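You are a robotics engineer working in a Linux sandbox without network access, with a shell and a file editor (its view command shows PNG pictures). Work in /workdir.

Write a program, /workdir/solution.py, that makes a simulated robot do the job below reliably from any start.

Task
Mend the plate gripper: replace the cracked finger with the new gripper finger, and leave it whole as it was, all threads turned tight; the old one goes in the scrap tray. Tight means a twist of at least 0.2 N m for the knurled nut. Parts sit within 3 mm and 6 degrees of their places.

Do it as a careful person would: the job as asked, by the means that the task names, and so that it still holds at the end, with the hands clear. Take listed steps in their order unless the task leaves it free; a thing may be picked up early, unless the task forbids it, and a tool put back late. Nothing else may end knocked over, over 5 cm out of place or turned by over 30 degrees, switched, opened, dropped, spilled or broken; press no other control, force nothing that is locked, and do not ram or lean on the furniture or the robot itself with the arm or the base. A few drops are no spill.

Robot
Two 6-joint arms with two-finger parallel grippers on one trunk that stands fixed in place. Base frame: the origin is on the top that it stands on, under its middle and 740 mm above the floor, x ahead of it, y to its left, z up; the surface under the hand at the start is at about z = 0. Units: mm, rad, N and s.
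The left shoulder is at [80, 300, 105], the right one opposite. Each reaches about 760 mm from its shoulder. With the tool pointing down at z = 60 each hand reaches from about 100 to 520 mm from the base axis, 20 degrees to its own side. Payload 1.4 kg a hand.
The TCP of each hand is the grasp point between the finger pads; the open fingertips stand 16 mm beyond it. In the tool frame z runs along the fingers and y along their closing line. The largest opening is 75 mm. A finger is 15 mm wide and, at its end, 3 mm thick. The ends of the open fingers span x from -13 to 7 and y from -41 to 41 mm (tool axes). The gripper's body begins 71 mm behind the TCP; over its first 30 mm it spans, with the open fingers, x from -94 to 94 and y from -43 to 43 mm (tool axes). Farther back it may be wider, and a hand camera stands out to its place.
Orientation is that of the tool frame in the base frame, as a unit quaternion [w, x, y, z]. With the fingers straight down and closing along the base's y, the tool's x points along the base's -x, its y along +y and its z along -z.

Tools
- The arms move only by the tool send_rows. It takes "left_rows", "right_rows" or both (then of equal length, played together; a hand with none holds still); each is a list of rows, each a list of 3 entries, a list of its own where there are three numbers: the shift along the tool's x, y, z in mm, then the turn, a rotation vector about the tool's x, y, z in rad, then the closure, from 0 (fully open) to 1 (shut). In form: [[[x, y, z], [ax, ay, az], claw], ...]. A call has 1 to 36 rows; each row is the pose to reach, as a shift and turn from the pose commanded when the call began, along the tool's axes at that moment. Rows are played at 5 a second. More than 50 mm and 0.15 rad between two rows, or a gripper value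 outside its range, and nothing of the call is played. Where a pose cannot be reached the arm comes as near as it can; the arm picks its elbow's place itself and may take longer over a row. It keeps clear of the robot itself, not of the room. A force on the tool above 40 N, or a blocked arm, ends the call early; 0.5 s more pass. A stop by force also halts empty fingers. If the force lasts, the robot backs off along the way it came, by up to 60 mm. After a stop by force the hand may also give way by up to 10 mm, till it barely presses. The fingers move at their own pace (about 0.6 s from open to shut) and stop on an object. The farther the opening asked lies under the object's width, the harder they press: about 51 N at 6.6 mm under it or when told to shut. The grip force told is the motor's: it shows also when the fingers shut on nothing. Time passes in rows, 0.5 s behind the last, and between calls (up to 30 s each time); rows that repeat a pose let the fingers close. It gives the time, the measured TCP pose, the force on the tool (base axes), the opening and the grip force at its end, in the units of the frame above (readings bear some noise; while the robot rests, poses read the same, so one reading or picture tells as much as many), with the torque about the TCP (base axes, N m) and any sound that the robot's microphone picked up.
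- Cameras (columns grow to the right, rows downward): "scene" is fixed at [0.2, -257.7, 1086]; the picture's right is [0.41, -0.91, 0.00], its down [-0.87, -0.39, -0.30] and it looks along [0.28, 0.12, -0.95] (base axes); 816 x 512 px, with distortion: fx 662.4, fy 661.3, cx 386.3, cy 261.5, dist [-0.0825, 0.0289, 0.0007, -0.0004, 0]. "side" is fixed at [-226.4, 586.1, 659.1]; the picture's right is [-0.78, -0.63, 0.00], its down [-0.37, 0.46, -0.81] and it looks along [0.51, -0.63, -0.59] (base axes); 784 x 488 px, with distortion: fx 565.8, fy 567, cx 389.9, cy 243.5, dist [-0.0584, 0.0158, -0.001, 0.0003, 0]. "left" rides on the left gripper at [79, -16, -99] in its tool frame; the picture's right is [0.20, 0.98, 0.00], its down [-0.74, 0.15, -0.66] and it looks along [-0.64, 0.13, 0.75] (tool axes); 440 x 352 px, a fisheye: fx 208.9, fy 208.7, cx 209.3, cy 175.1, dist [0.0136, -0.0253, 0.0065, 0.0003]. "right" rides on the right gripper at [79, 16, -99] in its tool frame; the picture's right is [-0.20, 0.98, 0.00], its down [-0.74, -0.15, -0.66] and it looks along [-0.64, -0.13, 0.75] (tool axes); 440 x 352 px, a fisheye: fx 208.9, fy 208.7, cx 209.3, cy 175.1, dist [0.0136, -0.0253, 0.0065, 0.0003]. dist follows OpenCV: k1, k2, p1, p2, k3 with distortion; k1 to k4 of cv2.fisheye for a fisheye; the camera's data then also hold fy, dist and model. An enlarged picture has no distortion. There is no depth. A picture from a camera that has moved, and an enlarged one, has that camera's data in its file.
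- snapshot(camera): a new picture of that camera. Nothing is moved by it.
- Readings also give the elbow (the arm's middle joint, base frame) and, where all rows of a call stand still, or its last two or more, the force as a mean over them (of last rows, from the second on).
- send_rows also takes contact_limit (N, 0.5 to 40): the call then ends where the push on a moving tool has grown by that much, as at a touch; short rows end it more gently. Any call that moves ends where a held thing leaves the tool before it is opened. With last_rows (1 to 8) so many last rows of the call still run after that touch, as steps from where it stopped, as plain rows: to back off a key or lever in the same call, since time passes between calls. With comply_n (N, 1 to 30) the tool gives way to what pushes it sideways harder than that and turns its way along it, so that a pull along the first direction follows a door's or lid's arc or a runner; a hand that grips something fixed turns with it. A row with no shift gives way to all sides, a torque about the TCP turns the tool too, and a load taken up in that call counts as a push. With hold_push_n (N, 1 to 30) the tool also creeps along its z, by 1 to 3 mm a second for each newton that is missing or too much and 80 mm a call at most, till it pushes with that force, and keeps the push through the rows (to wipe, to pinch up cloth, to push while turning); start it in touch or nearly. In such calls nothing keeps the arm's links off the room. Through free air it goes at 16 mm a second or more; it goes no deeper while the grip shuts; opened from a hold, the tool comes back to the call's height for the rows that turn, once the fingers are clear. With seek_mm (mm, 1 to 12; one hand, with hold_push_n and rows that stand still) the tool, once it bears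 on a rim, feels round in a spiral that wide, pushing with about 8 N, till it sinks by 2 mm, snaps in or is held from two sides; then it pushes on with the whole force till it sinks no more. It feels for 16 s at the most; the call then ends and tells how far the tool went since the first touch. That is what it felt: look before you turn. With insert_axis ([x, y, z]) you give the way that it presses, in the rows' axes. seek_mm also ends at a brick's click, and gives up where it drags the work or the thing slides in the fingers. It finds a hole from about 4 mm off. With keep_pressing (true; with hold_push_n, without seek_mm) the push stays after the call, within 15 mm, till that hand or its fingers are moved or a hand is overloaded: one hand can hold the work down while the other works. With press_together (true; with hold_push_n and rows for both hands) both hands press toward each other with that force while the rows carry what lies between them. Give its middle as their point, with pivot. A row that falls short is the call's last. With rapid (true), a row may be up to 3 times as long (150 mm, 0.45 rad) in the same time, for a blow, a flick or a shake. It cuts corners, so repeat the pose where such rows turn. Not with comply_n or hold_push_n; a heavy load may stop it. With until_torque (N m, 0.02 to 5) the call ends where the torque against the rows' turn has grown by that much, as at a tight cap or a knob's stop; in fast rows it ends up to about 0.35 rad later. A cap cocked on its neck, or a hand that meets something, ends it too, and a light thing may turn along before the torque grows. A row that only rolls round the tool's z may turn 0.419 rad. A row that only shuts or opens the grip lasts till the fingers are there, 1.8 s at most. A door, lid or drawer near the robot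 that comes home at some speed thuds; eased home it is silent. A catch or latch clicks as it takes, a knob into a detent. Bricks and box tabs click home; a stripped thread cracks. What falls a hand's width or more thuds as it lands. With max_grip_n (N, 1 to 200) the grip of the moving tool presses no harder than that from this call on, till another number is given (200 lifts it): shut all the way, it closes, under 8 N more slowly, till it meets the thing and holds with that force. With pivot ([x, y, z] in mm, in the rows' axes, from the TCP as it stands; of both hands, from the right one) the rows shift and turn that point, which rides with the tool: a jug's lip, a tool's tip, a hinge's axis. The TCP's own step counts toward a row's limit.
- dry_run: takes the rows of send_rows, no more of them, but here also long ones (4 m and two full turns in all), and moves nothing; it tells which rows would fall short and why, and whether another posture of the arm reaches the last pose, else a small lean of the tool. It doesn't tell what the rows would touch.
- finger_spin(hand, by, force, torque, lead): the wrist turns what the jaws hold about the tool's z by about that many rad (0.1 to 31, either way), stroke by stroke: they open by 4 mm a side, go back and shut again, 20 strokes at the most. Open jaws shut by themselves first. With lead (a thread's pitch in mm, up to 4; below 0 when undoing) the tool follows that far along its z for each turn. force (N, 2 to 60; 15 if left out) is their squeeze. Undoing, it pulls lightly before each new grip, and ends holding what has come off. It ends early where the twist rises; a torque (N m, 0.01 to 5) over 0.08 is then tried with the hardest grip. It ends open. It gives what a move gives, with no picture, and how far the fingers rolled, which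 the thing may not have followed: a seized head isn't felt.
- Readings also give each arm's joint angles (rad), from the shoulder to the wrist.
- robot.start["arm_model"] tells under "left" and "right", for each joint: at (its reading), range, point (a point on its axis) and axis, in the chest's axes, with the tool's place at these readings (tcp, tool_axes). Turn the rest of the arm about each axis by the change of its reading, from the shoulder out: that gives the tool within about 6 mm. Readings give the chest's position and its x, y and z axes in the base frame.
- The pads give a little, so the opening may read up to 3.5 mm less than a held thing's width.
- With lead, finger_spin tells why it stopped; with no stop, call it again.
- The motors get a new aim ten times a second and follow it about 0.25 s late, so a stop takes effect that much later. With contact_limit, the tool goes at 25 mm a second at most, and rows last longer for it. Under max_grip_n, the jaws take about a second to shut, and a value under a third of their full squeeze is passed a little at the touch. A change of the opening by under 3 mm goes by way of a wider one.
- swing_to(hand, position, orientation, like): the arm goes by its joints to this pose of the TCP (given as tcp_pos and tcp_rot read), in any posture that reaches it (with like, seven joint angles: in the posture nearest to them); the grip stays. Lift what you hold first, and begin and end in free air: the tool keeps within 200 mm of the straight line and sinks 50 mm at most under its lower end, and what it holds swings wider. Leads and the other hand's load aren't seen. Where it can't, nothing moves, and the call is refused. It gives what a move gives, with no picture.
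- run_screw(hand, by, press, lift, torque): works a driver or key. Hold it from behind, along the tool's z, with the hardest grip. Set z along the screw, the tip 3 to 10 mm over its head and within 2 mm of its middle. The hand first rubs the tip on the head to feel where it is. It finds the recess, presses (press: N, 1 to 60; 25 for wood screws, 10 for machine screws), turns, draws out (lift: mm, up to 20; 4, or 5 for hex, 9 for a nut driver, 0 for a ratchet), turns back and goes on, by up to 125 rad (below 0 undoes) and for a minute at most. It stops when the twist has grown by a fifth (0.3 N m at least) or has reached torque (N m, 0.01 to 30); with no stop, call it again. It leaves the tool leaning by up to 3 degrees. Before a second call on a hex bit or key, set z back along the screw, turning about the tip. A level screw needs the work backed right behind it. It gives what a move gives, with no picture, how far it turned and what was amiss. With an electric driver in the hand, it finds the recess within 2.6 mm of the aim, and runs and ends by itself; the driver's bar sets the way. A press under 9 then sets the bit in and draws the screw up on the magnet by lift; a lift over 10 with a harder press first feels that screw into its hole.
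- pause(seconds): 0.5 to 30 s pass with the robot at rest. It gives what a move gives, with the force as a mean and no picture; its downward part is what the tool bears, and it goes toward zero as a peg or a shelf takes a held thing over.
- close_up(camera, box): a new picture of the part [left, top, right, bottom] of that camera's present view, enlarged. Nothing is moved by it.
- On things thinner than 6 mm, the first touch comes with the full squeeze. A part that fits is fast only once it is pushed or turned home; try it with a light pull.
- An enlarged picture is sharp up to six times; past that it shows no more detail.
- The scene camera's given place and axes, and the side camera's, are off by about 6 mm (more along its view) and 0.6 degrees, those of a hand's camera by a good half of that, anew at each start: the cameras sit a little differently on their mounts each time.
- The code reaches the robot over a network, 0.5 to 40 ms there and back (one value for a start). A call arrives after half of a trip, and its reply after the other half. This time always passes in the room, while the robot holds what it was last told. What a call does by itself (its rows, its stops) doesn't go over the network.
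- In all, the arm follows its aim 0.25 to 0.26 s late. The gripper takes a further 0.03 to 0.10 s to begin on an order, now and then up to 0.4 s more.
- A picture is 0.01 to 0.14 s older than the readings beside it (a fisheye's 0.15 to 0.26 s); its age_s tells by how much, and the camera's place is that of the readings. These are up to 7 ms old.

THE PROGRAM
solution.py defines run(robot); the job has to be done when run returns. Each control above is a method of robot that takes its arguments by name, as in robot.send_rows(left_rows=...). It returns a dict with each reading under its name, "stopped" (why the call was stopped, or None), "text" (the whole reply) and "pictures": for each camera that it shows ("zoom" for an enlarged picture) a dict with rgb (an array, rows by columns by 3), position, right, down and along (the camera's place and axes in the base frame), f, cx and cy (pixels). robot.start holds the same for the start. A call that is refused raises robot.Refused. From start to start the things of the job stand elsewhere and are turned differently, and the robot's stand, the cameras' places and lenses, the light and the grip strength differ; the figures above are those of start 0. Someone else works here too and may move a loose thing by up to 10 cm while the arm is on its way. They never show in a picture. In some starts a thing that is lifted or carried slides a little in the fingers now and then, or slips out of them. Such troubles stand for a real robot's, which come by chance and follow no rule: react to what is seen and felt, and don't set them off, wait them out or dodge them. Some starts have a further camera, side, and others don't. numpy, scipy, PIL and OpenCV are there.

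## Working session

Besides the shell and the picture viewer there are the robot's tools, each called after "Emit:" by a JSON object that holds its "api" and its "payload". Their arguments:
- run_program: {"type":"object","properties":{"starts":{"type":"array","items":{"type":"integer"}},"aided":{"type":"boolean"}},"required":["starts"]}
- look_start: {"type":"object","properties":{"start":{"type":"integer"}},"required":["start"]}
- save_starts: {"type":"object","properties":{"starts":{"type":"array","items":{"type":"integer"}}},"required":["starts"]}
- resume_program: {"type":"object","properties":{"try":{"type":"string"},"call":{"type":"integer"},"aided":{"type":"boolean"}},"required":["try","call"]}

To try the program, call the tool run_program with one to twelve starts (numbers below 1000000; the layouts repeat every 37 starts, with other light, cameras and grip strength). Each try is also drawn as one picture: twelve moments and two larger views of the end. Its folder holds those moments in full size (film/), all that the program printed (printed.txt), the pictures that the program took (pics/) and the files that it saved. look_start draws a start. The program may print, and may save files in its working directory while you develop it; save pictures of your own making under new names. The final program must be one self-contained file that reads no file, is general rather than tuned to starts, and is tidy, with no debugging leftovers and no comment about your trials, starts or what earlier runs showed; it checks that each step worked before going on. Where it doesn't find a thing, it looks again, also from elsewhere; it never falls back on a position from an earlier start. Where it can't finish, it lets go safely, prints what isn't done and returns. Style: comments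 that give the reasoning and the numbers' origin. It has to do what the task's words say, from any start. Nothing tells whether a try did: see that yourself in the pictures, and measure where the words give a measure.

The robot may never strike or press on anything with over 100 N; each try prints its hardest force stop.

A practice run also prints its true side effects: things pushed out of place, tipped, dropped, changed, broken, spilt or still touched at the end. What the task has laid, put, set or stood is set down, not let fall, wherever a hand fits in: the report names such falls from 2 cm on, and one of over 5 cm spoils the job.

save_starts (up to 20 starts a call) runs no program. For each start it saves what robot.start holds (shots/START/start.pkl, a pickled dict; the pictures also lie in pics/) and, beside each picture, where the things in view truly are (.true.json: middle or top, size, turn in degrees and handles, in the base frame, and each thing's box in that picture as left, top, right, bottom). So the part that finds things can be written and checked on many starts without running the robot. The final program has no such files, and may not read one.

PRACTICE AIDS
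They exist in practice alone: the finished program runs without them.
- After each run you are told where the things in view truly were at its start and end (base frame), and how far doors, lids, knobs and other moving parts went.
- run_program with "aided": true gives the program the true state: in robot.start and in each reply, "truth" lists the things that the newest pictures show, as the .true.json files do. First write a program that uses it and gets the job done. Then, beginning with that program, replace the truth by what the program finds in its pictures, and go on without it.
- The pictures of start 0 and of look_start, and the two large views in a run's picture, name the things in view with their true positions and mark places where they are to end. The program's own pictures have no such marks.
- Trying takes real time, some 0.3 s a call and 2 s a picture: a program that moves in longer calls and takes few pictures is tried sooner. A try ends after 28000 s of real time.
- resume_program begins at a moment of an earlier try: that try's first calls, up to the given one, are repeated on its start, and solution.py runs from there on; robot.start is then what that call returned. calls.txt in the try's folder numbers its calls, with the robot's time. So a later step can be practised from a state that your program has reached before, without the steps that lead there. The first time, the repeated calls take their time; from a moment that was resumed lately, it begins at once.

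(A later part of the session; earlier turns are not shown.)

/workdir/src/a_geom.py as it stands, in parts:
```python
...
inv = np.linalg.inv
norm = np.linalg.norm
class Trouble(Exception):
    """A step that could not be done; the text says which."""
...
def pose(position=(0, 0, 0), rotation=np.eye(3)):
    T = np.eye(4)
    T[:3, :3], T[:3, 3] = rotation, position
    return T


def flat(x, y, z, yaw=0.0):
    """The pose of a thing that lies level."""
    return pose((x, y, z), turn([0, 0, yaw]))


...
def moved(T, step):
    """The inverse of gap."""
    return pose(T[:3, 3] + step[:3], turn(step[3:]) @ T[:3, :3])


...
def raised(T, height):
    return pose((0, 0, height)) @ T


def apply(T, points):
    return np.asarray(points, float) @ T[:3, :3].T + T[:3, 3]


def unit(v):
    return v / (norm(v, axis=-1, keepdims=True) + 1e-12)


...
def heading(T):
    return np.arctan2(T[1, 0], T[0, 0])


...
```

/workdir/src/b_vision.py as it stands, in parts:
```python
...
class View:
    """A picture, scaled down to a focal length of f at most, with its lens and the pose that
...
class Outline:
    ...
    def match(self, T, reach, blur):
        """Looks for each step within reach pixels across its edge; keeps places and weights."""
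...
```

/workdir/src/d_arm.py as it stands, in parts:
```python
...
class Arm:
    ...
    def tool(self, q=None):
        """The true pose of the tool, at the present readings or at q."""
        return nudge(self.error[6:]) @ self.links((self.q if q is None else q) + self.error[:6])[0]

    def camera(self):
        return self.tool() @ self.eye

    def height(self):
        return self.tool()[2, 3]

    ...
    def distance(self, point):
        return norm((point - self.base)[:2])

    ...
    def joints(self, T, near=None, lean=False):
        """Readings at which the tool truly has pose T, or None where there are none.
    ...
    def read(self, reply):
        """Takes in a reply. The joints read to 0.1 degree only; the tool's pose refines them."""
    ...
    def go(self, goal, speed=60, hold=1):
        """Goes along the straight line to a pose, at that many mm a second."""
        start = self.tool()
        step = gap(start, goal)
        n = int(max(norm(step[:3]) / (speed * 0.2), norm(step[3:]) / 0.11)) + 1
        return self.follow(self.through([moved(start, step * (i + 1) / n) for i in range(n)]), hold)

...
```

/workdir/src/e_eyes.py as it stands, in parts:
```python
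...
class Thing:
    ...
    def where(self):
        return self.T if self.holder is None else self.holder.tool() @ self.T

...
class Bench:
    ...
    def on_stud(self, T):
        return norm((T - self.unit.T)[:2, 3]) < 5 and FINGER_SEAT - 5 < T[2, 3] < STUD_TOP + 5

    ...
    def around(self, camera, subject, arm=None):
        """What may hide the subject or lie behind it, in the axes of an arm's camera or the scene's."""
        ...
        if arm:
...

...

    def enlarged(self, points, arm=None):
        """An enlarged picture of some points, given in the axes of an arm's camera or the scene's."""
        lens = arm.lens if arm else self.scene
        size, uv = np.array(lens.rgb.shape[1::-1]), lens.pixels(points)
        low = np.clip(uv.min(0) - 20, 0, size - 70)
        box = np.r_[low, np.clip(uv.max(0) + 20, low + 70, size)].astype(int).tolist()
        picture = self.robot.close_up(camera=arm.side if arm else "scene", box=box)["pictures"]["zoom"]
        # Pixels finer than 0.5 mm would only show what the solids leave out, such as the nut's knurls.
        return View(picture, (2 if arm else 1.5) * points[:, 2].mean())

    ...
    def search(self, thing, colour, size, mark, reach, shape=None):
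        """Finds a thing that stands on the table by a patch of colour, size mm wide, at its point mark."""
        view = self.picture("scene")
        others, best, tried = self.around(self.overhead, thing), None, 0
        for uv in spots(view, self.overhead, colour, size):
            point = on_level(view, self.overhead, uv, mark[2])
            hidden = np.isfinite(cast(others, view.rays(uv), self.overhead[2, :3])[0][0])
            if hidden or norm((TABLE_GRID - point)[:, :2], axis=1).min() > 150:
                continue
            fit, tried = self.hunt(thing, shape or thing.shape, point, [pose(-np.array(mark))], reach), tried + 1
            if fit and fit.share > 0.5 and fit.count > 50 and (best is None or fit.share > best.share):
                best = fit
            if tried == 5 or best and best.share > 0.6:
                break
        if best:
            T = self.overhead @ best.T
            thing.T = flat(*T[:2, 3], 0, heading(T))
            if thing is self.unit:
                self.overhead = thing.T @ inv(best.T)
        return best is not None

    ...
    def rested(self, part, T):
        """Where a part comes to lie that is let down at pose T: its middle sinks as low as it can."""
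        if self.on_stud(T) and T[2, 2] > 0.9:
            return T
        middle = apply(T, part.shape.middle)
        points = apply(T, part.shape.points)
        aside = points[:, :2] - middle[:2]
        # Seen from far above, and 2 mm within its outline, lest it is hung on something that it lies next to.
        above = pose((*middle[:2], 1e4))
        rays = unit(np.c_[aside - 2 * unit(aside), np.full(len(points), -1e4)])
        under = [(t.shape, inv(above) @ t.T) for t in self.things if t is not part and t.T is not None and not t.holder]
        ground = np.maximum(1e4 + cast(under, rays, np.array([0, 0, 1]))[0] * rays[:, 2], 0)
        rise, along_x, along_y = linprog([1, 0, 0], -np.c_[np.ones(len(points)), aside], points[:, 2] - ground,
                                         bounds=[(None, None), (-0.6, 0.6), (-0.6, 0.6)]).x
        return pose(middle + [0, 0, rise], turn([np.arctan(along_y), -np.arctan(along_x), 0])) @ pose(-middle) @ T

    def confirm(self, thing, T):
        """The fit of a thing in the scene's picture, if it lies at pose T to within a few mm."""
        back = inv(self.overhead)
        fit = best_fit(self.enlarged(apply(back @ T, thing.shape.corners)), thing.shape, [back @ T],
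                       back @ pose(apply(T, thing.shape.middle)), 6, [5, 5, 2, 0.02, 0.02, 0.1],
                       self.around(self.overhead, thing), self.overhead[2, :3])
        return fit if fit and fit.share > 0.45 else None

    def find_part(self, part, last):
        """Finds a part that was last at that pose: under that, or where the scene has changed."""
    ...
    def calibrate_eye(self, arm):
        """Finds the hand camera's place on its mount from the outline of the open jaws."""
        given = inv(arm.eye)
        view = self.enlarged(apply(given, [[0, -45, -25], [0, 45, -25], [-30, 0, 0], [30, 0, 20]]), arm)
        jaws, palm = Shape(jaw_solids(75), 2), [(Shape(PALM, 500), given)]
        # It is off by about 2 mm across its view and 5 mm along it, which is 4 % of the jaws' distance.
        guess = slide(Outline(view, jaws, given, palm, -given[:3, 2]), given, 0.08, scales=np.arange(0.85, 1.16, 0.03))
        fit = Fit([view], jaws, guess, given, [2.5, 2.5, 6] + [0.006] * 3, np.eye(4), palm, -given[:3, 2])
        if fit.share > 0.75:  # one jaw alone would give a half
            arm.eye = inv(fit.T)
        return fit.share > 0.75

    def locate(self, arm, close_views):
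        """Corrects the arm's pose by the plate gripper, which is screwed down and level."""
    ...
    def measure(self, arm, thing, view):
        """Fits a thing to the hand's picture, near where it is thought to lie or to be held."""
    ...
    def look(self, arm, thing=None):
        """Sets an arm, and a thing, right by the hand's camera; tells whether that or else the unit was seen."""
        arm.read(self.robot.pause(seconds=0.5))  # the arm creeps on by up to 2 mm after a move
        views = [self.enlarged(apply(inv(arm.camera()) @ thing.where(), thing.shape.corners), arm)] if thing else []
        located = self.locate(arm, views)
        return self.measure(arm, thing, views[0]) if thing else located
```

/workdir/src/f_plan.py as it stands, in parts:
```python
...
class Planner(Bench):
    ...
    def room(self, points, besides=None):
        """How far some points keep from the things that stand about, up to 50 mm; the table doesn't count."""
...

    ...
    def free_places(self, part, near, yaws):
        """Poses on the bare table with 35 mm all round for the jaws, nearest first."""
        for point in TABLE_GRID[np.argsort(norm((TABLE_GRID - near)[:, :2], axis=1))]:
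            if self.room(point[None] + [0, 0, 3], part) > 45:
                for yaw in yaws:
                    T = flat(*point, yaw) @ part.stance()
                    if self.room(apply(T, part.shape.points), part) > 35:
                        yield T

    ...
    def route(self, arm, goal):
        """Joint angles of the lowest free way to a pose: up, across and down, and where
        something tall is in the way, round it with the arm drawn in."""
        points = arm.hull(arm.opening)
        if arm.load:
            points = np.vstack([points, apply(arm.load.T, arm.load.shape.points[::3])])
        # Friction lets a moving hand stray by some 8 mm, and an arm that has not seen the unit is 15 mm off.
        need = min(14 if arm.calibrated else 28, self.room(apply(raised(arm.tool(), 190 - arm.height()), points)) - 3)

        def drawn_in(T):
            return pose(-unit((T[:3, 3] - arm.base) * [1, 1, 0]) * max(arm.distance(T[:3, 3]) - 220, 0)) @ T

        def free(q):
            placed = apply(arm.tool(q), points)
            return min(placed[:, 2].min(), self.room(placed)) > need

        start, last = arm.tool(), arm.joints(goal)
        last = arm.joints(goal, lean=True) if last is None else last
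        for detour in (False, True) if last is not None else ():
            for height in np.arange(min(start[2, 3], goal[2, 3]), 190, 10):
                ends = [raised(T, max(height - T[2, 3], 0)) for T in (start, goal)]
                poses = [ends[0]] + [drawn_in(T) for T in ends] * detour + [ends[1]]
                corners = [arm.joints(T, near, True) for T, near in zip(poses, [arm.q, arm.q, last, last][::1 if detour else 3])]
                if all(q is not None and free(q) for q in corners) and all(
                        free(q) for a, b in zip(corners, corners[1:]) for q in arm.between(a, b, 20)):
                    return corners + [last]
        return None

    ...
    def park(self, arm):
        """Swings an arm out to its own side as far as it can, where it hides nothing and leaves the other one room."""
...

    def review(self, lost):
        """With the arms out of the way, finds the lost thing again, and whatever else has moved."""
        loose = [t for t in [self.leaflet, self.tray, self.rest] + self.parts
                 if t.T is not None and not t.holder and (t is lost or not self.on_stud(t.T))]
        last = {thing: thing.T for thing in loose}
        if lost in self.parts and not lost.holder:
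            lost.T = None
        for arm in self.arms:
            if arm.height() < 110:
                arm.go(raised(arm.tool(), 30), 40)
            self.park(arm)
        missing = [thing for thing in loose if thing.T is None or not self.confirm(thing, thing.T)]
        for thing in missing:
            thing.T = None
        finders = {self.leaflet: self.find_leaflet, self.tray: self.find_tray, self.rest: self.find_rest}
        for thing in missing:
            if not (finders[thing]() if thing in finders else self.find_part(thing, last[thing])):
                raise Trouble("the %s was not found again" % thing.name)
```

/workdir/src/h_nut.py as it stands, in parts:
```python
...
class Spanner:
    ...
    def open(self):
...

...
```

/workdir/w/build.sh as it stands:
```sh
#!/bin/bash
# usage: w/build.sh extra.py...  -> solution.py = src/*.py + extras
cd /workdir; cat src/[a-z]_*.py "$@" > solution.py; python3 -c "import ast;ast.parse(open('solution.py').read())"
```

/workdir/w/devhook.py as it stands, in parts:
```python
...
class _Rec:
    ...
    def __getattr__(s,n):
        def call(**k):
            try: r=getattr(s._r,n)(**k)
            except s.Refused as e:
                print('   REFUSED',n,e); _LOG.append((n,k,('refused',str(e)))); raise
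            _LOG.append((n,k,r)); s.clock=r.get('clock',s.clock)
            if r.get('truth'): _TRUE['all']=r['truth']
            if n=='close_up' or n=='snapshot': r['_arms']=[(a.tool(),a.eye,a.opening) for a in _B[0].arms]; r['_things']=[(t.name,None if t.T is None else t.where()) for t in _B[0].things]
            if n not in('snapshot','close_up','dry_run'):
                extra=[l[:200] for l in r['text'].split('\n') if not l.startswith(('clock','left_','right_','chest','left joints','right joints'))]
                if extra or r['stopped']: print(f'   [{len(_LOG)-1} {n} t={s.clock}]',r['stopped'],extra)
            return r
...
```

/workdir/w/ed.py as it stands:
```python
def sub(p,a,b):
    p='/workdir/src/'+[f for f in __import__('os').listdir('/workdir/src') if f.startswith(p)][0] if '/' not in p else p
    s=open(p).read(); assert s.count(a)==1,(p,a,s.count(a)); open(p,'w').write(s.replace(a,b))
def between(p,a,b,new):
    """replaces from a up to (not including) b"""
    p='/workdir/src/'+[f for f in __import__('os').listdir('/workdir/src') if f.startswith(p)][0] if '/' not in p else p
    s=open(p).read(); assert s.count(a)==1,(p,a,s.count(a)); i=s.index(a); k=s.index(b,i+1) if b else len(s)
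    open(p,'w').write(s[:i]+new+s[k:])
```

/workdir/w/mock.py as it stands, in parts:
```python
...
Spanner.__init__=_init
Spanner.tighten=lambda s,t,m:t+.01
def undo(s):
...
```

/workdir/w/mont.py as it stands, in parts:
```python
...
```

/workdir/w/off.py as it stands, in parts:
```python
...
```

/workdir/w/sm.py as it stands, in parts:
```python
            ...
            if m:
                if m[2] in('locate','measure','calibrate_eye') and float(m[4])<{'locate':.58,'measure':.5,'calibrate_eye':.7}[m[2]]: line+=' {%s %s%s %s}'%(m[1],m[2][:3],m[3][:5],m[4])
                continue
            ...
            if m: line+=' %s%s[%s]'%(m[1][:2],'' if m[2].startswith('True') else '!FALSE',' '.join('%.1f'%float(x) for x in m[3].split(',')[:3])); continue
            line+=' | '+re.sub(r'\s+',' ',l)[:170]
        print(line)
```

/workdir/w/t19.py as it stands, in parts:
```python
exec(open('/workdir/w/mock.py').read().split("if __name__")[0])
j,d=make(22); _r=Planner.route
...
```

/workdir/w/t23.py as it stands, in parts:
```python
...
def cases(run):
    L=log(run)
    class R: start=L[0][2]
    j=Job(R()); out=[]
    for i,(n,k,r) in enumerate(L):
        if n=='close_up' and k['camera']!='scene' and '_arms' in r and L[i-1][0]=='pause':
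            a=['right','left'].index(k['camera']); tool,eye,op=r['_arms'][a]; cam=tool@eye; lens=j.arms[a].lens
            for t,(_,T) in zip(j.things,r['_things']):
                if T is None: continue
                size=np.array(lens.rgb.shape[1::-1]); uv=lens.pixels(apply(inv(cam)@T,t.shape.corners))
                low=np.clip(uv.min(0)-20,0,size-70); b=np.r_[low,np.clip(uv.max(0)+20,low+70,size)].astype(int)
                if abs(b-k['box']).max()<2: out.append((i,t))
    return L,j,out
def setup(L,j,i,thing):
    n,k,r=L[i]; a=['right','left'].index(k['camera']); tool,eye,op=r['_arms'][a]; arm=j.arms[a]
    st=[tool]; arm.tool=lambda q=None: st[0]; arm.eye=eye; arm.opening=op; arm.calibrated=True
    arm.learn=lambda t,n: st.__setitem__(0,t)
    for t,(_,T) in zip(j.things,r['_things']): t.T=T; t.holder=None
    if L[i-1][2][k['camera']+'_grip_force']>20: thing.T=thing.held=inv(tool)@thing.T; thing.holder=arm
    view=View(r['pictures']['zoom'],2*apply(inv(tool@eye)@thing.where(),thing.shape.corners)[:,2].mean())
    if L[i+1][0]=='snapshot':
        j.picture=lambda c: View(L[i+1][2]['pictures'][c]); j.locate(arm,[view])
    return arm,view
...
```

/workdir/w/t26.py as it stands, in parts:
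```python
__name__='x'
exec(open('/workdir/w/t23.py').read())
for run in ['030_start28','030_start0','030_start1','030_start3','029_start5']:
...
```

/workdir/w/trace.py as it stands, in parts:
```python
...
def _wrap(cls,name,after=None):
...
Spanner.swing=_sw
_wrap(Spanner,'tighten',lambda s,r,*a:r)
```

View /tmp/m.png

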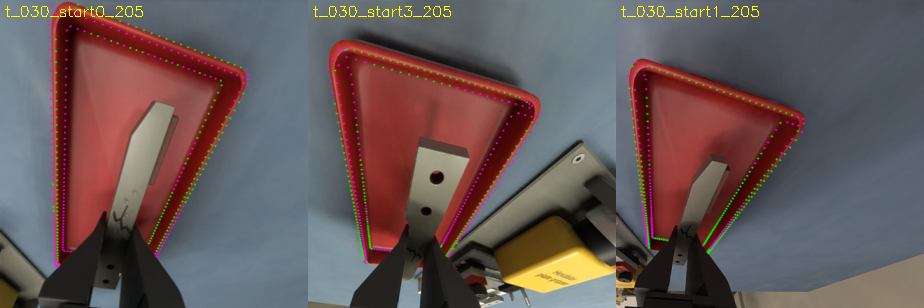

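```bash
cd /workdir && sed -i "s/if abs(b-k\['box'\]).max()<2:/if abs(b-k['box']).max()<(14 if t is j.tray else 2):/" w/t23.py; python3 w/t26.py;  python3 w/mont.py /tmp/m.png 3 0.9 /tmp/t_030_start0_205.png /tmp/t_030_start3_205.png /tmp/t_030_start1_205.png
```

```text
030_start28 | hand 0.47 155 [271.8 300.5  -2.8] sc 0.74 sc 0.73 sc 0.73 sc 0.73 sc 0.74 sc 0.76
030_start0 | hand 0.54 173 [318.7 234.2   3.8]
030_start1 | hand 0.56 193 [221.1 174.9  -0.4]
030_start3 | hand 0.59 168 [222.9  33.5  -3.4] sc 0.61
029_start5
```

View /tmp/m.png

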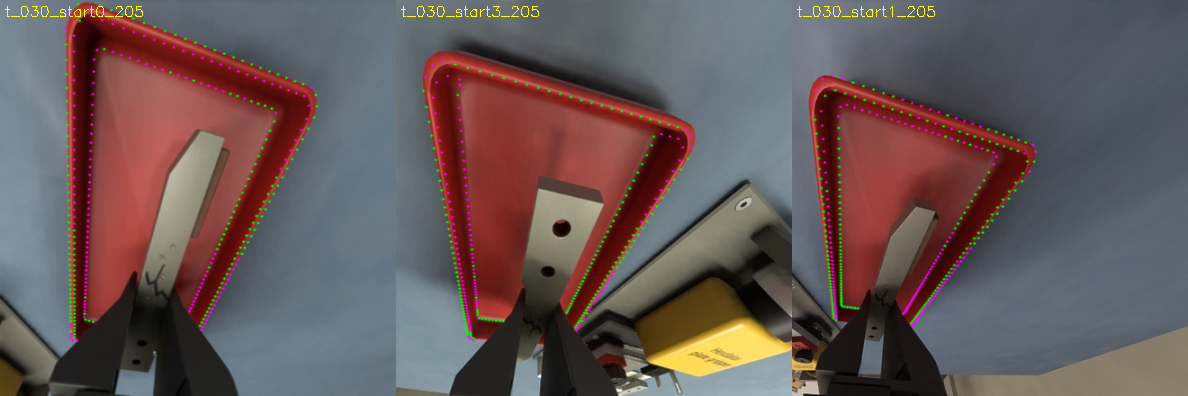

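```bash
cd /workdir && python3 - <<'E'
exec(open('/workdir/w/ed.py').read())
sub('e_','def enlarged(self, points, arm=None):','def enlarged(self, points, arm=None, grain=0.67):')
sub('e_','''        """An enlarged picture of some points, given in the axes of an arm's camera or the scene's."""
''','''        """An enlarged picture of some points, given in the axes of an arm's camera or the scene's, with
        pixels grain mm wide. Finer ones would only show what the solids leave out, such as the nut's knurls."""
''')
sub('e_','''        # Pixels finer than 0.5 mm would only show what the solids leave out, such as the nut's knurls.
        return View(picture, (2 if arm else 1.5) * points[:, 2].mean())''','''        return View(picture, points[:, 2].mean() / grain)''')
sub('e_','[30, 0, 20]]), arm)','[30, 0, 20]]), arm, 0.5)')
sub('e_','''        views = [self.enlarged(apply(inv(arm.camera()) @ thing.where(), thing.shape.corners), arm)] if thing else []
        located = self.locate(arm, views)
        return self.measure(arm, thing, views[0]) if thing else located''','''        if not thing:
            return self.locate(arm, [])
        view = self.enlarged(apply(inv(arm.camera()) @ thing.where(), thing.shape.corners), arm, 0.5 + thing.margin / 3)
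        self.locate(arm, [view])
        return self.measure(arm, thing, view)''')
sub('e_','''        others, best, tried = self.around(self.overhead, thing), None, 0
''','''        others = [other for other in self.around(self.overhead, thing) if not other[0].glossy]  # parts may lie on it
        best, tried = None, 0
''')
sub('e_','''    def confirm(self, thing, T):
        """The fit of a thing in the scene's picture, if it lies at pose T to within a few mm."""''','''    def confirm(self, thing, T):
        """The fit of a thing in the scene's picture, if it lies at pose T to within 12 mm."""''')
sub('e_','back @ pose(apply(T, thing.shape.middle)), 6, [5, 5, 2','back @ pose(apply(T, thing.shape.middle)), 12, [8, 8, 2')
between('f_','    def review(',None,'''    def review(self, lost):
        """With the arms out of the way, finds the lost thing again, and whatever else has moved."""
        finders = {self.leaflet: self.find_leaflet, self.tray: self.find_tray, self.rest: self.find_rest}
        loose = [t for t in list(finders) + self.parts
                 if t.T is not None and not t.holder and (t is lost or not self.on_stud(t.T))]
        last = {thing: thing.T for thing in loose}
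        if lost in self.parts and not lost.holder:
            lost.T = None
        for arm in self.arms:
            if arm.height() < 110:
                arm.go(raised(arm.tool(), 30), 40)
            self.park(arm)
        for thing in loose:
            if thing.T is not None:
                fit = self.confirm(thing, self.rested(thing, thing.T))
                thing.T = self.rested(thing, self.overhead @ fit.T) if fit else None
        for thing in loose:
            if thing.T is None and not (finders[thing]() if thing in finders else self.find_part(thing, last[thing])):
                if thing is lost:
                    raise Trouble("the %s was not found again" % thing.name)
                thing.T = last[thing]  # it may just be hidden; a hand looks again before it touches it
''')
sub('e_','''        if self.on_stud(T) and T[2, 2] > 0.9:
            return T
''','''        if part not in self.parts:
            return flat(*T[:2, 3], 0, heading(T))
        if self.on_stud(T) and T[2, 2] > 0.9:
            return T
''')
sub('e_','''            T = self.overhead @ best.T
            thing.T = flat(*T[:2, 3], 0, heading(T))
''','''            thing.T = self.rested(thing, self.overhead @ best.T)
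''')
sub('f_','''            if self.room(point[None] + [0, 0, 3], part) > 45:''','''            if norm(point) > 190 and self.room(point[None] + [0, 0, 3], part) > 45:''')
sub('f_','''        """Poses on the bare table with 35 mm all round for the jaws, nearest first."""''','''        """Poses on the bare table, away from the robot's post, with 35 mm all round for the jaws; nearest first."""''')
sub('f_','''        def drawn_in(T):
            return pose(-unit((T[:3, 3] - arm.base) * [1, 1, 0]) * max(arm.distance(T[:3, 3]) - 220, 0)) @ T
''','''        def drawn_in(T, radius):
            return pose(unit((T[:3, 3] - arm.base) * [1, 1, 0]) * (radius - arm.distance(T[:3, 3]))) @ T
''')
sub('f_','for detour in (False, True) if last is not None else ():','for radius in (None, 220, 320) if last is not None else ():')
sub('f_','''                poses = [ends[0]] + [drawn_in(T) for T in ends] * detour + [ends[1]]
                corners = [arm.joints(T, near, True) for T, near in zip(poses, [arm.q, arm.q, last, last][::1 if detour else 3])]
''','''                poses = [ends[0]] + [drawn_in(T, radius) for T in ends if radius] + [ends[1]]
                corners = [arm.joints(T, arm.q if k < len(poses) / 2 else last, True) for k, T in enumerate(poses)]
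''')
sub('f_','round it with the arm drawn in."""','round it at a fixed distance from the arm\'s base."""')
sub('/workdir/w/devhook.py',"""            _LOG.append((n,k,r)); s.clock=r.get('clock',s.clock)
""","""            _LOG.append((n,k,r)); s.clock=r.get('clock',s.clock)
            if s.clock>1500: print('DEV TIME CAP'); raise SystemExit
""")
sub('/workdir/w/devhook.py',"if extra or r['stopped']: print(f'   [{len(_LOG)-1} {n} t={s.clock}]',r['stopped'],extra)","if extra or r['stopped']: print(f'   [{len(_LOG)-1}]','tq' if 'torque grew' in (r['stopped'] or '') else (n,s.clock,extra))")
sub('/workdir/w/trace.py',"_wrap(Spanner,'tighten',lambda s,r,*a:r)","_wrap(Spanner,'tighten',lambda s,r,*a:'%.2f h%.1f'%(r,s.height))")
sub('/workdir/w/sm.py',"            line+=' | '+re","""            m=re.match(r"  tighten .*?: (.*)",l)
            if m: line+=' T'+m[1]; continue
            if l.endswith('] tq'): continue
            line+=' | '+re""")
sub('/workdir/w/sm.py',"{'locate':.58,'measure':.5,'calibrate_eye':.7}","{'locate':.55,'measure':.58,'calibrate_eye':.85}")
sub('/workdir/w/mock.py',"Spanner.tighten=lambda s,t,m:t+.01","Spanner.tighten=lambda s,f,t,m:t+.01")
sub('/workdir/w/t23.py',"View(r['pictures']['zoom'],2*apply","View(r['pictures']['zoom'],1/(0.5+thing.margin/3)*apply")
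E
python3 w/t26.py; (python3 w/mock.py $(seq 0 6) $(seq 8 18) > /tmp/m1.txt &  python3 w/mock.py $(seq 19 36) > /tmp/m2.txt; wait); cat /tmp/m1.txt /tmp/m2.txt | cut -c1-170
```

```text
030_start28 | hand 0.61 193 [271.9 300.7  -3.7] sc 0.74 sc 0.73 sc 0.73 sc 0.73 sc 0.74 sc 0.75
030_start0 | hand 0.76 243 [319.6 233.3   3.5]
030_start1 | hand 0.60 204 [220.9 173.7  -0.1]
030_start3 | hand 0.71 198 [223.6  34.2  -3.2] sc 0.61
029_start5
0 ok 21s [-1.4, 1.4] knu:r3.8 knu>r cla>r cra>l new>r cla>r knu>r knu:r3.8 oth:l2.7 
1 ok 17s [-1.4, 1.4] knu:r3.9 knu>r cla>r cra>rp0.3 new>r cla>r knu>r knu:r3.9 oth:r3.8 
2 ok 19s [-1.4, 1.4] knu:r3.8 knu>r cla>r cra>l new>r cla>r knu>r knu:r3.8 oth:l2.8 
3 ok 25s [-1.4, -0.0] knu:l3.0 knu>l cla>l cra>lp0.3 new>lp0.5 cla>l knu>l knu:l3.0 oth:l2.7 
4 ok 16s [-1.4, 1.4] knu:r3.9 knu>r cla>r cra>r new>r cla>r knu>r knu:r3.9 oth:r3.8 
5 ok 19s [-1.4, 1.4] knu:r3.8 knu>r cla>r cra>l new>r cla>r knu>r knu:r3.8 oth:l2.7 
6 ok 16s [-1.4, 1.4] knu:r3.9 knu>r cla>r cra>lp0.3 new>r cla>r knu>r knu:r3.9 oth:r3.8 
8 ok 18s [-1.4, 1.4] knu:r3.9 knu>r cla>r cra>rp0.3 new>r cla>r knu>r knu:r3.9 oth:r3.8 
9 ok 16s [-1.4, 1.4] knu:r3.9 knu>r cla>r cra>rp0.3 new>r cla>r knu>r knu:r3.9 oth:r3.8 
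10 ok 18s [-1.4, 1.4] knu:r3.9 knu>r cla>r cra>lp0.3 new>r cla>r knu>r knu:r3.9 oth:r3.8 
11 ok 19s [-1.4, 1.4] knu:r3.8 knu>r cla>r cra>l new>r cla>r knu>r knu:r3.8 oth:l2.7 
12 ok 16s [-1.4, 1.4] knu:r3.9 knu>r cla>r cra>r new>r cla>r knu>r knu:r3.9 oth:r3.8 
13 ok 18s [-1.4, 1.4] knu:r3.8 knu>r cla>r cra>l new>r cla>r knu>r knu:r3.8 oth:l2.8 
14 ok 16s [-1.4, 1.4] knu:r3.9 knu>r cla>r cra>rp0.3 new>r cla>r knu>r knu:r3.9 oth:r3.8 
15 ok 17s [-1.4, 1.4] knu:r3.8 knu>r cla>r cra>l new>r cla>r knu>r knu:r3.8 oth:l2.8 
16 ok 20s [-1.4, 1.4] knu:r3.9 knu>r cla>r cra>l new>r cla>r knu>r knu:r3.9 oth:l2.6 
17 ok 18s [-1.4, 1.4] knu:r3.9 knu>r cla>r cra>lp0.3 new>r cla>r knu>r knu:r3.9 oth:r3.8 
18 ok 16s [-1.4, 1.4] knu:r3.9 knu>r cla>r cra>rp0.3 new>r cla>r knu>r knu:r3.9 oth:r3.8 
19 ok 20s [-1.4, 1.4] knu:r3.8 knu>r cla>r cra>l new>r cla>r knu>r knu:r3.8 oth:l2.7 
20 ok 17s [-1.4, 1.4] knu:r3.9 knu>r cla>r cra>lp0.3 new>r cla>r knu>r knu:r3.9 oth:r3.8 
21 ok 17s [-1.4, 1.4] knu:r3.9 knu>r cla>r cra>rp0.3 new>r cla>r knu>r knu:r3.9 oth:r3.9 
22 ok 21s [-1.4, 1.4] knu:r3.9 knu>r cla>r cra>l new>r cla>r knu>r knu:r3.9 oth:r3.8 
23 ok 20s [-1.4, 1.4] knu:r3.9 knu>r cla>r cra>l new>r cla>r knu>r knu:r3.9 oth:l2.6 
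24 ok 21s [-1.4, 1.4] knu:r3.9 knu>r cla>r cra>l new>r cla>r knu>r knu:r3.9 oth:l2.6 
25 ok 16s [-1.4, 1.4] knu:r3.9 knu>r cla>r cra>r new>r cla>r knu>r knu:r3.9 oth:r3.8 
26 ok 18s [-1.4, 1.4] knu:r3.9 knu>r cla>r cra>lp0.3 new>r cla>r knu>r knu:r3.9 oth:r3.8 
27 ok 18s [-1.4, 1.4] knu:r3.8 knu>r cla>r cra>l new>r cla>r knu>r knu:r3.8 oth:l2.8 
28 ok 25s [-1.4, 1.4] knu:r3.8 knu>r cla>l cra>l new>l cla>l knu>l knu:r3.8 oth:l2.7 
29 ok 15s [-1.4, 1.4] knu:r3.9 knu>r cla>r cra>lp0.3 new>r cla>r knu>r knu:r3.9 oth:r3.8 
30 ok 17s [-1.4, 1.4] knu:r3.8 knu>r cla>r cra>l new>r cla>r knu>r knu:r3.8 oth:l2.7 
31 ok 17s [-1.4, 1.4] knu:r3.8 knu>r cla>r cra>l new>r cla>r knu>r knu:r3.8 oth:l2.8 
32 ok 19s [-1.4, 1.4] knu:r3.8 knu>r cla>r cra>l new>r cla>r knu>r knu:r3.8 oth:l2.7 
33 ok 18s [-1.4, 1.4] knu:r3.8 knu>r cla>r cra>l new>r cla>r knu>r knu:r3.8 oth:l2.7 
34 ok 19s [-1.4, 1.4] knu:r3.9 knu>r cla>r cra>l new>r cla>r knu>r knu:r3.9 oth:l2.6 
35 ok 22s [-1.4, 1.4] knu:r3.8 knu>r cla>r cra>l new>r cla>r knu>r knu:r3.8 oth:l2.7 
36 ok 16s [-1.4, 1.4] knu:r3.9 knu>r cla>r cra>l new>r cla>r knu>r knu:r3.9 oth:r3.8 
```

```bash
cd /workdir && w/build.sh w/devhook.py w/trace.py
```

```text
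(no output)
```

Emit:
{"api": "run_program", "payload": {"starts": [0,3,28,6,11,18,21,22,24,27,35,36], "aided": true}}

```text
start 0: the program ran to its end; ended at 921 s after 506 calls; force stops 0; side effects: none; picture: runs/031_start0/film.png
truly, at the start (base frame, mm): gripper finger middle [257.0, 58.0, 42.0], turned 90.0 degrees; finger clamp middle [307.0, 58.0, 52.0], turned -90.0 degrees; gripper finger middle [261.0, -190.0, 23.0], turned -122.0 degrees; finger clamp middle [307.0, -58.0, 52.0], turned -90.0 degrees; knurled nut middle [318.0, 58.0, 65.0], turned -90.0 degrees; knurled nut middle [318.0, -58.0, 65.0], turned -90.0 degrees; cracked finger middle [257.0, -58.0, 42.0], turned -90.0 degrees; scrap top [319.0, 237.0, 4.0], turned -120.0 degrees; scrap tray middle [319.0, 237.0, 15.0], turned -120.0 degrees; leaflet middle [559.0, -326.0, 133.0], turned -80.0 degrees; spares rest middle [262.0, -191.0, 9.0], turned -122.0 degrees
truly, at the end (base frame, mm): gripper finger middle [257.0, 58.0, 42.0], turned 90.0 degrees; finger clamp middle [307.0, 58.0, 52.0], turned -90.0 degrees; gripper finger middle [256.0, -58.0, 41.0], turned -90.0 degrees; finger clamp middle [307.0, -58.0, 52.0], turned -90.0 degrees; knurled nut middle [318.0, 58.0, 65.0], turned -107.0 degrees; knurled nut middle [318.0, -58.0, 65.0], turned 136.0 degrees; cracked finger middle [317.0, 235.0, 10.0], turned -119.0 degrees; scrap top [315.0, 231.0, 4.0], turned -120.0 degrees; spares rest middle [262.0, -191.0, 9.0], turned -122.0 degrees; scrap tray middle [315.0, 231.0, 15.0], turned -120.0 degrees
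0.72: yaw 0.73 h 6.2 dz -0.2 M -0.07 w 0.2
    swing to 0.67: yaw 0.67 h 6.2 dz 0.2 M -0.04 w 0.2
  tighten -0.10 0.40 6.00: -0.06 h6.2
    swing to -1.13: yaw -1.13 h 6.2 dz -3.6 M -0.06 w 0.2
   [451] ('send_rows', 818.4, ['stopped in row 17 (right hand): the held thing left the tool; the commanded pose is now the measured one'])
    swing to -1.13: yaw 0.98 h 5.6 dz 0.5 M -0.08 w 0.0
    swing to 0.92: yaw 0.93 h 5.6 dz 0.1 M -0.10 w 0.0
    swing to 0.87: yaw 0.88 h 5.6 dz -0.2 M -0.09 w 0.0
    swing to 0.82: yaw 0.83 h 5.6 dz -0.1 M -0.11 w 0.0
    swing to 0.77: yaw 0.77 h 5.6 dz 0.0 M -0.09 w 0.0
    swing to 0.71: yaw 0.72 h 5.6 dz -0.2 M -0.08 w 0.0
    swing to 0.66: yaw 0.66 h 5.6 dz 0.0 M -0.09 w 0.0
  tighten -0.09 0.40 6.00: 0.00 h5.6
    swing to -1.13: yaw -1.13 h 5.6 dz -4.2 M -0.08 w 0.0
   [465] ('send_rows', 849.9, ['stopped in row 14 (right hand): the held thing left the tool; the commanded pose is now the measured one'])
    swing to -1.13: yaw 1.06 h 5.0 dz 0.3 M 0.00 w 0.0
    swing to 1.00: yaw 1.01 h 5.0 dz 0.1 M -0.06 w 0.0
    swing to 0.95: yaw 0.96 h 5.0 dz -0.1 M -0.10 w 0.0
    swing to 0.90: yaw 0.91 h 5.0 dz -0.2 M -0.07 w 0.0
    swing to 0.85: yaw 0.86 h 5.0 dz 0.1 M -0.10 w 0.0
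    swing to 0.80: yaw 0.81 h 5.0 dz -0.1 M -0.07 w 0.0
    swing to 0.75: yaw 0.76 h 5.0 dz 0.2 M -0.09 w 0.0
  tighten -0.07 0.40 6.00: 0.02 h5.0
    swing to -1.13: yaw -1.13 h 5.0 dz -3.3 M -0.07 w 0.0
   [479] tq
    swing to -1.13: yaw 1.41 h 4.4 dz 0.0 M -0.03 w 25.5
    swing to 1.35: yaw 1.40 h 4.4 dz -0.1 M -0.51 w 25.5
  tighten -0.09 0.40 6.00: 0.42 h4.4
   fit109 [487] locate  0.81/534 d [-1.6 -2.5  1.2] [-0.  -0.3 -0.3]
   fit110 [487] measure knurled nut 0.64/49 d [-0.1 -0.1 -3.3] [ 0.1 -0.7  0.1]
  seated knurled nut: (np.True_, array([-0.1 , -0.15,  1.06,  0.  , -0.01,  0.  ]), ([318.0, -58.0, 65.0], 136.0, 0))
> check_other_nut  t=882.4
  widest_stroke left: [-1.6  1.1]
  widest_stroke right: [2.6 2.9]
   fit111 [492] locate  0.83/534 d [ 1.6 -0.4  2. ] [-0.2 -0.3  0.2]
   fit112 [495] locate  0.85/487 d [ 2.6  2.1 -0.8] [ 0.2 -0.1  0.3]
    swing to 0.93: yaw 0.93 h 0.0 dz 0.3 M -0.21 w 26.0
    swing to 0.85: yaw 0.86 h 0.0 dz -0.2 M -0.20 w 26.0
    swing to 0.79: yaw 0.80 h 0.0 dz 0.1 M -0.25 w 26.0
    swing to 0.72: yaw 0.74 h 0.0 dz -0.0 M -0.23 w 26.0
    swing to 0.66: yaw 0.68 h 0.0 dz -0.3 M -0.36 w 26.0
  tighten -0.02 0.30 6.00: 0.34 h0.0
> stand_down  t=915.6
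The plate gripper is mended.
t 921.4
calls 506 cpu 123

start 3: the program ran to its end; ended at 1019 s after 642 calls; force stops 0; side effects: none; picture: runs/031_start3/film.png
truly, at the start (base frame, mm): gripper finger middle [379.0, 34.0, 42.0], turned -135.0 degrees; finger clamp middle [343.0, 70.0, 52.0], turned 45.0 degrees; gripper finger middle [576.0, 91.0, 23.0], turned 43.0 degrees; finger clamp middle [425.0, 152.0, 52.0], turned 45.0 degrees; knurled nut middle [335.0, 78.0, 65.0], turned 45.0 degrees; knurled nut middle [417.0, 160.0, 65.0], turned 45.0 degrees; cracked finger middle [461.0, 116.0, 42.0], turned 45.0 degrees; scrap top [218.0, 27.0, 4.0], turned 62.0 degrees; leaflet middle [453.0, 511.0, 133.0], turned 32.0 degrees; spares rest middle [575.0, 92.0, 9.0], turned 43.0 degrees; scrap tray middle [218.0, 27.0, 15.0], turned 62.0 degrees
truly, at the end (base frame, mm): gripper finger middle [379.0, 34.0, 42.0], turned -135.0 degrees; finger clamp middle [343.0, 70.0, 52.0], turned 45.0 degrees; gripper finger middle [461.0, 116.0, 42.0], turned 44.0 degrees; finger clamp middle [425.0, 152.0, 52.0], turned 47.0 degrees; knurled nut middle [335.0, 78.0, 65.0], turned 45.0 degrees; knurled nut middle [417.0, 160.0, 65.0], turned 169.0 degrees; cracked finger middle [216.0, 26.0, 10.0], turned 63.0 degrees; scrap top [214.0, 19.0, 4.0], turned 62.0 degrees; leaflet middle [453.0, 511.0, 133.0], turned 32.0 degrees; scrap tray middle [214.0, 19.0, 15.0], turned 62.0 degrees; spares rest middle [575.0, 92.0, 9.0], turned 43.0 degrees
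1 -0.2]
   fit114 [606] measure knurled nut 0.28/25 d [ 4.8 -5.9 -0.1] [-0.5 -0.1 -0.2]
   fit115 [611] locate  0.76/491 d [ 0.3 -0.9 -0.1] [ 0.2 -0.  -0.1]
   fit116 [611] measure knurled nut 0.30/26 d [ 6.8 -5.5 -0.3] [ 0.2 -0.2  0.2]
  lower left knurled nut  70.00 63.00 66.50: (False, 't', 978.1, array([-2.55,  2.68, 13.  , -0.01,  0.02, -0.  ]), ([417.0, 160.0, 65.0], 169.0, 0))
> set_aside knurled nut t=980.1
  plan knurled nut  10.00: ('left', 'final', array([480., 220.,   0.]), 163, 'grip', array([-4.1,  4.1, 18.8,  2.9, -1.2,  0. ]))
> lay left knurled nut  t=980.1
   fit117 [616] locate  0.67/356 d [-0.3 -0.9 -0.1] [ 0.6 -0.1 -0. ]
   fit118 [616] measure knurled nut 0.14/11 d [ 1.8 -1.3 -0.2] [0.  0.1 0.1]
   fit119 [623] locate  0.69/380 d [0.4 0.6 1.1] [ 0.4 -0.3  0. ]
   fit120 [623] measure knurled nut 0.16/16 d [-5.3  4.7 -0. ] [-0. -0.  0.]
!! Lost knurled nut in lay expect t 992.6
> review knurled nut t=992.6
   fit121 [626] confirm leaflet 1.00/94 d [ 0.2 -0.7 -1.4] [-0.1  0.9 -0. ]
   fit122 [627] confirm scrap tray 0.64/253 d [3.  9.8 1.7] [0.9 0.9 0. ]
   fit123 [628] confirm spares rest 0.67/97 d [-0.   0.1 -1.9] [-0.4 -0.6 -0.1]
   fit124 [629] confirm cracked finger 0.95/178 d [ 2.1  2.9 -0.9] [-0.4  0.3  0.2]
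   fit125 [631] hunt knurled nut 0.00/0 d [0. 0. 0.] [0. 0. 0.]
   fit126 [632] hunt knurled nut 0.16/5 d [0. 0. 0.] [0. 0. 0.]
   fit127 [633] hunt knurled nut 0.27/9 d [0. 0. 0.] [0. 0. 0.]
   fit128 [634] hunt knurled nut 0.22/10 d [0. 0. 0.] [0. 0. 0.]
   fit129 [635] hunt knurled nut 0.17/6 d [0. 0. 0.] [0. 0. 0.]
   fit130 [636] hunt knurled nut 0.31/8 d [0. 0. 0.] [0. 0. 0.]
   fit131 [637] confirm knurled nut 0.15/13 d [-0.4  1.2 -0.5] [-0.4 -0.5 -1. ]
   fit132 [638] hunt knurled nut 0.31/12 d [0. 0. 0.] [0. 0. 0.]
   fit133 [639] confirm knurled nut 0.12/6 d [ 1.2 -0.2 -8.6] [-0.  -0.3 -0. ]
   fit134 [640] hunt knurled nut 0.41/23 d [0. 0. 0.] [0. 0. 0.]
   fit135 [641] confirm knurled nut 0.54/7 d [-0.4 -0.5 -0.8] [ 0.1  0.2 -0.1]
   fit136 [642] hunt knurled nut 0.30/20 d [0. 0. 0.] [0. 0. 0.]
  find_part knurled nut : (True, (array([374., 376.,  51.]), array([-150.,  -63.,  -74.])), ([417.0, 160.0, 65.0], 169.0, 0))
> put_on knurled nut t=1009.6
!! Trouble the knurled nut lies the wrong way up in put_on put_on t 1009.6
Stopped: the knurled nut lies the wrong way up
> stand_down  t=1009.6
Not done: the knurled nut is not known to be tight; the other knurled nut is not known to be tight
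t 1009.6
calls 642 cpu 140

start 28: the program ran to its end; ended at 399 s after 209 calls; force stops 0; side effects: none; picture: runs/031_start28/film.png
truly, at the start (base frame, mm): gripper finger middle [157.0, 158.0, 42.0], turned 90.0 degrees; finger clamp middle [207.0, 158.0, 52.0], turned -90.0 degrees; gripper finger middle [167.0, -82.0, 23.0], turned -120.0 degrees; finger clamp middle [207.0, 42.0, 52.0], turned -90.0 degrees; knurled nut middle [218.0, 158.0, 65.0], turned -90.0 degrees; knurled nut middle [218.0, 42.0, 65.0], turned -90.0 degrees; cracked finger middle [157.0, 42.0, 42.0], turned -90.0 degrees; scrap top [262.0, 303.0, 4.0], turned -94.0 degrees; scrap tray middle [262.0, 303.0, 15.0], turned -94.0 degrees; leaflet middle [453.0, -179.0, 133.0], turned -100.0 degrees; spares rest middle [169.0, -83.0, 9.0], turned -120.0 degrees
truly, at the end (base frame, mm): gripper finger middle [157.0, 158.0, 42.0], turned 90.0 degrees; finger clamp middle [207.0, 158.0, 52.0], turned -90.0 degrees; gripper finger middle [156.0, 41.0, 42.0], turned -89.0 degrees; finger clamp middle [434.0, 104.0, 5.0], turned -90.0 degrees; knurled nut middle [218.0, 158.0, 65.0], turned -90.0 degrees; knurled nut middle [267.0, -39.0, 9.0], turned -54.0 degrees; cracked finger middle [258.0, 300.0, 10.0], turned -94.0 degrees; scrap top [262.0, 295.0, 4.0], turned -94.0 degrees; scrap tray middle [262.0, 295.0, 15.0], turned -94.0 degrees
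easure scrap tray 0.65/214 d [-0.9 -0.6 -1.5] [ 1.  -0.1  0.6]
> lay left cracked finger  t=331.6
   fit039 [161] locate  0.75/232 d [-1.9  1.4 -0.8] [ 0.7  0.2 -0.2]
   fit040 [161] measure cracked finger 0.73/167 d [-0.1  0.3  0.6] [0.5 0.  0.2]
   fit041 [168] locate  0.75/268 d [-1.5  0.6  2.1] [ 0.2  0.3 -0.3]
   fit042 [168] measure cracked finger 0.65/173 d [-3.2 -4.   0.5] [-0.5 -0.5 -0.1]
> put_on new finger t=343.1
  plan new finger  0.00: ('left', 'final', array([229.,  41.,  37.]), 0, 'grip', array([-57.5,  -2. ,   8.4,   0. ,   3.1,   0. ]))
> pick left new finger  t=343.1
   fit043 [173] locate  0.69/723 d [ 0.7 -2.5 -2.1] [-1.1 -0.   0.5]
   fit044 [173] measure new finger 0.60/176 d [2.2 0.4 0.9] [ 0.7 -0.1 -0. ]
   fit045 [177] locate  0.69/675 d [ 1.6  1.1 -0.3] [-0.1 -0.4  0.2]
   fit046 [177] measure new finger 0.72/211 d [-1.2 -0.3  1.1] [ 0.2 -0.5 -0.1]
   fit047 [185] locate  0.65/623 d [0.1 0.8 0.8] [ 0.1  0.1 -0.3]
   fit048 [185] measure new finger 0.84/195 d [-1.5 -2.2  0.7] [-1.2  0.2 -2.6]
> insert left new finger  t=364.5
   fit049 [189] locate  0.79/908 d [ 0.1 -1.8 -0.7] [-0.   0.3  0.4]
   fit050 [189] measure new finger 0.89/173 d [-0.1 -0.1 -0.2] [ 0.4  0.2 -0. ]
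   fit051 [193] locate  0.79/896 d [ 0.  -0.1  0.4] [ 0.  -0.   0.1]
   fit052 [193] measure new finger 0.87/169 d [ 0.   0.1 -0.1] [0.1 0.  0. ]
   fit053 [198] locate  0.79/860 d [-0.3  0.3 -0.5] [ 0.2  0.1 -0.1]
   fit054 [198] measure new finger 0.94/184 d [-0.   0.4 -0. ] [0.5 0.1 0.2]
  lower left new finger  70.00 63.00 66.50: (True, 't', 379.6, array([ 0.28,  0.62, 24.43,  0.02,  0.  ,  0.  ]), ([156.0, 42.0, 66.0], -90.0, 1))
   fit055 [202] locate  0.73/784 d [-0.5  0.3 -0.3] [ 0.1 -0.   0. ]
   fit056 [202] measure new finger 0.95/124 d [0.5 0.5 0.4] [-0.6 -0.7  0.8]
  lower left new finger  56.00 31.60 39.60: (True, 't', 384.6, array([-0.04,  0.45, -0.12, -0.  , -0.  ,  0.01]), ([156.0, 41.0, 42.0], -89.0, 0))
   fit057 [208] locate  0.73/881 d [0.7 0.7 0.9] [ 0.1 -0.1 -0.1]
   fit058 [208] measure new finger 0.82/181 d [0.1 0.1 0.5] [-0.7 -0.2  0.7]
  seated new finger 0.00: (np.True_, array([ 0.07,  0.14,  0.49, -0.01, -0.  ,  0.01]), ([156.0, 41.0, 42.0], -89.0, 0))
> put_on clamp t=390.8
!! Trouble no hand gets at the clamp in plan plan t 390.8
Stopped: no hand gets at the clamp
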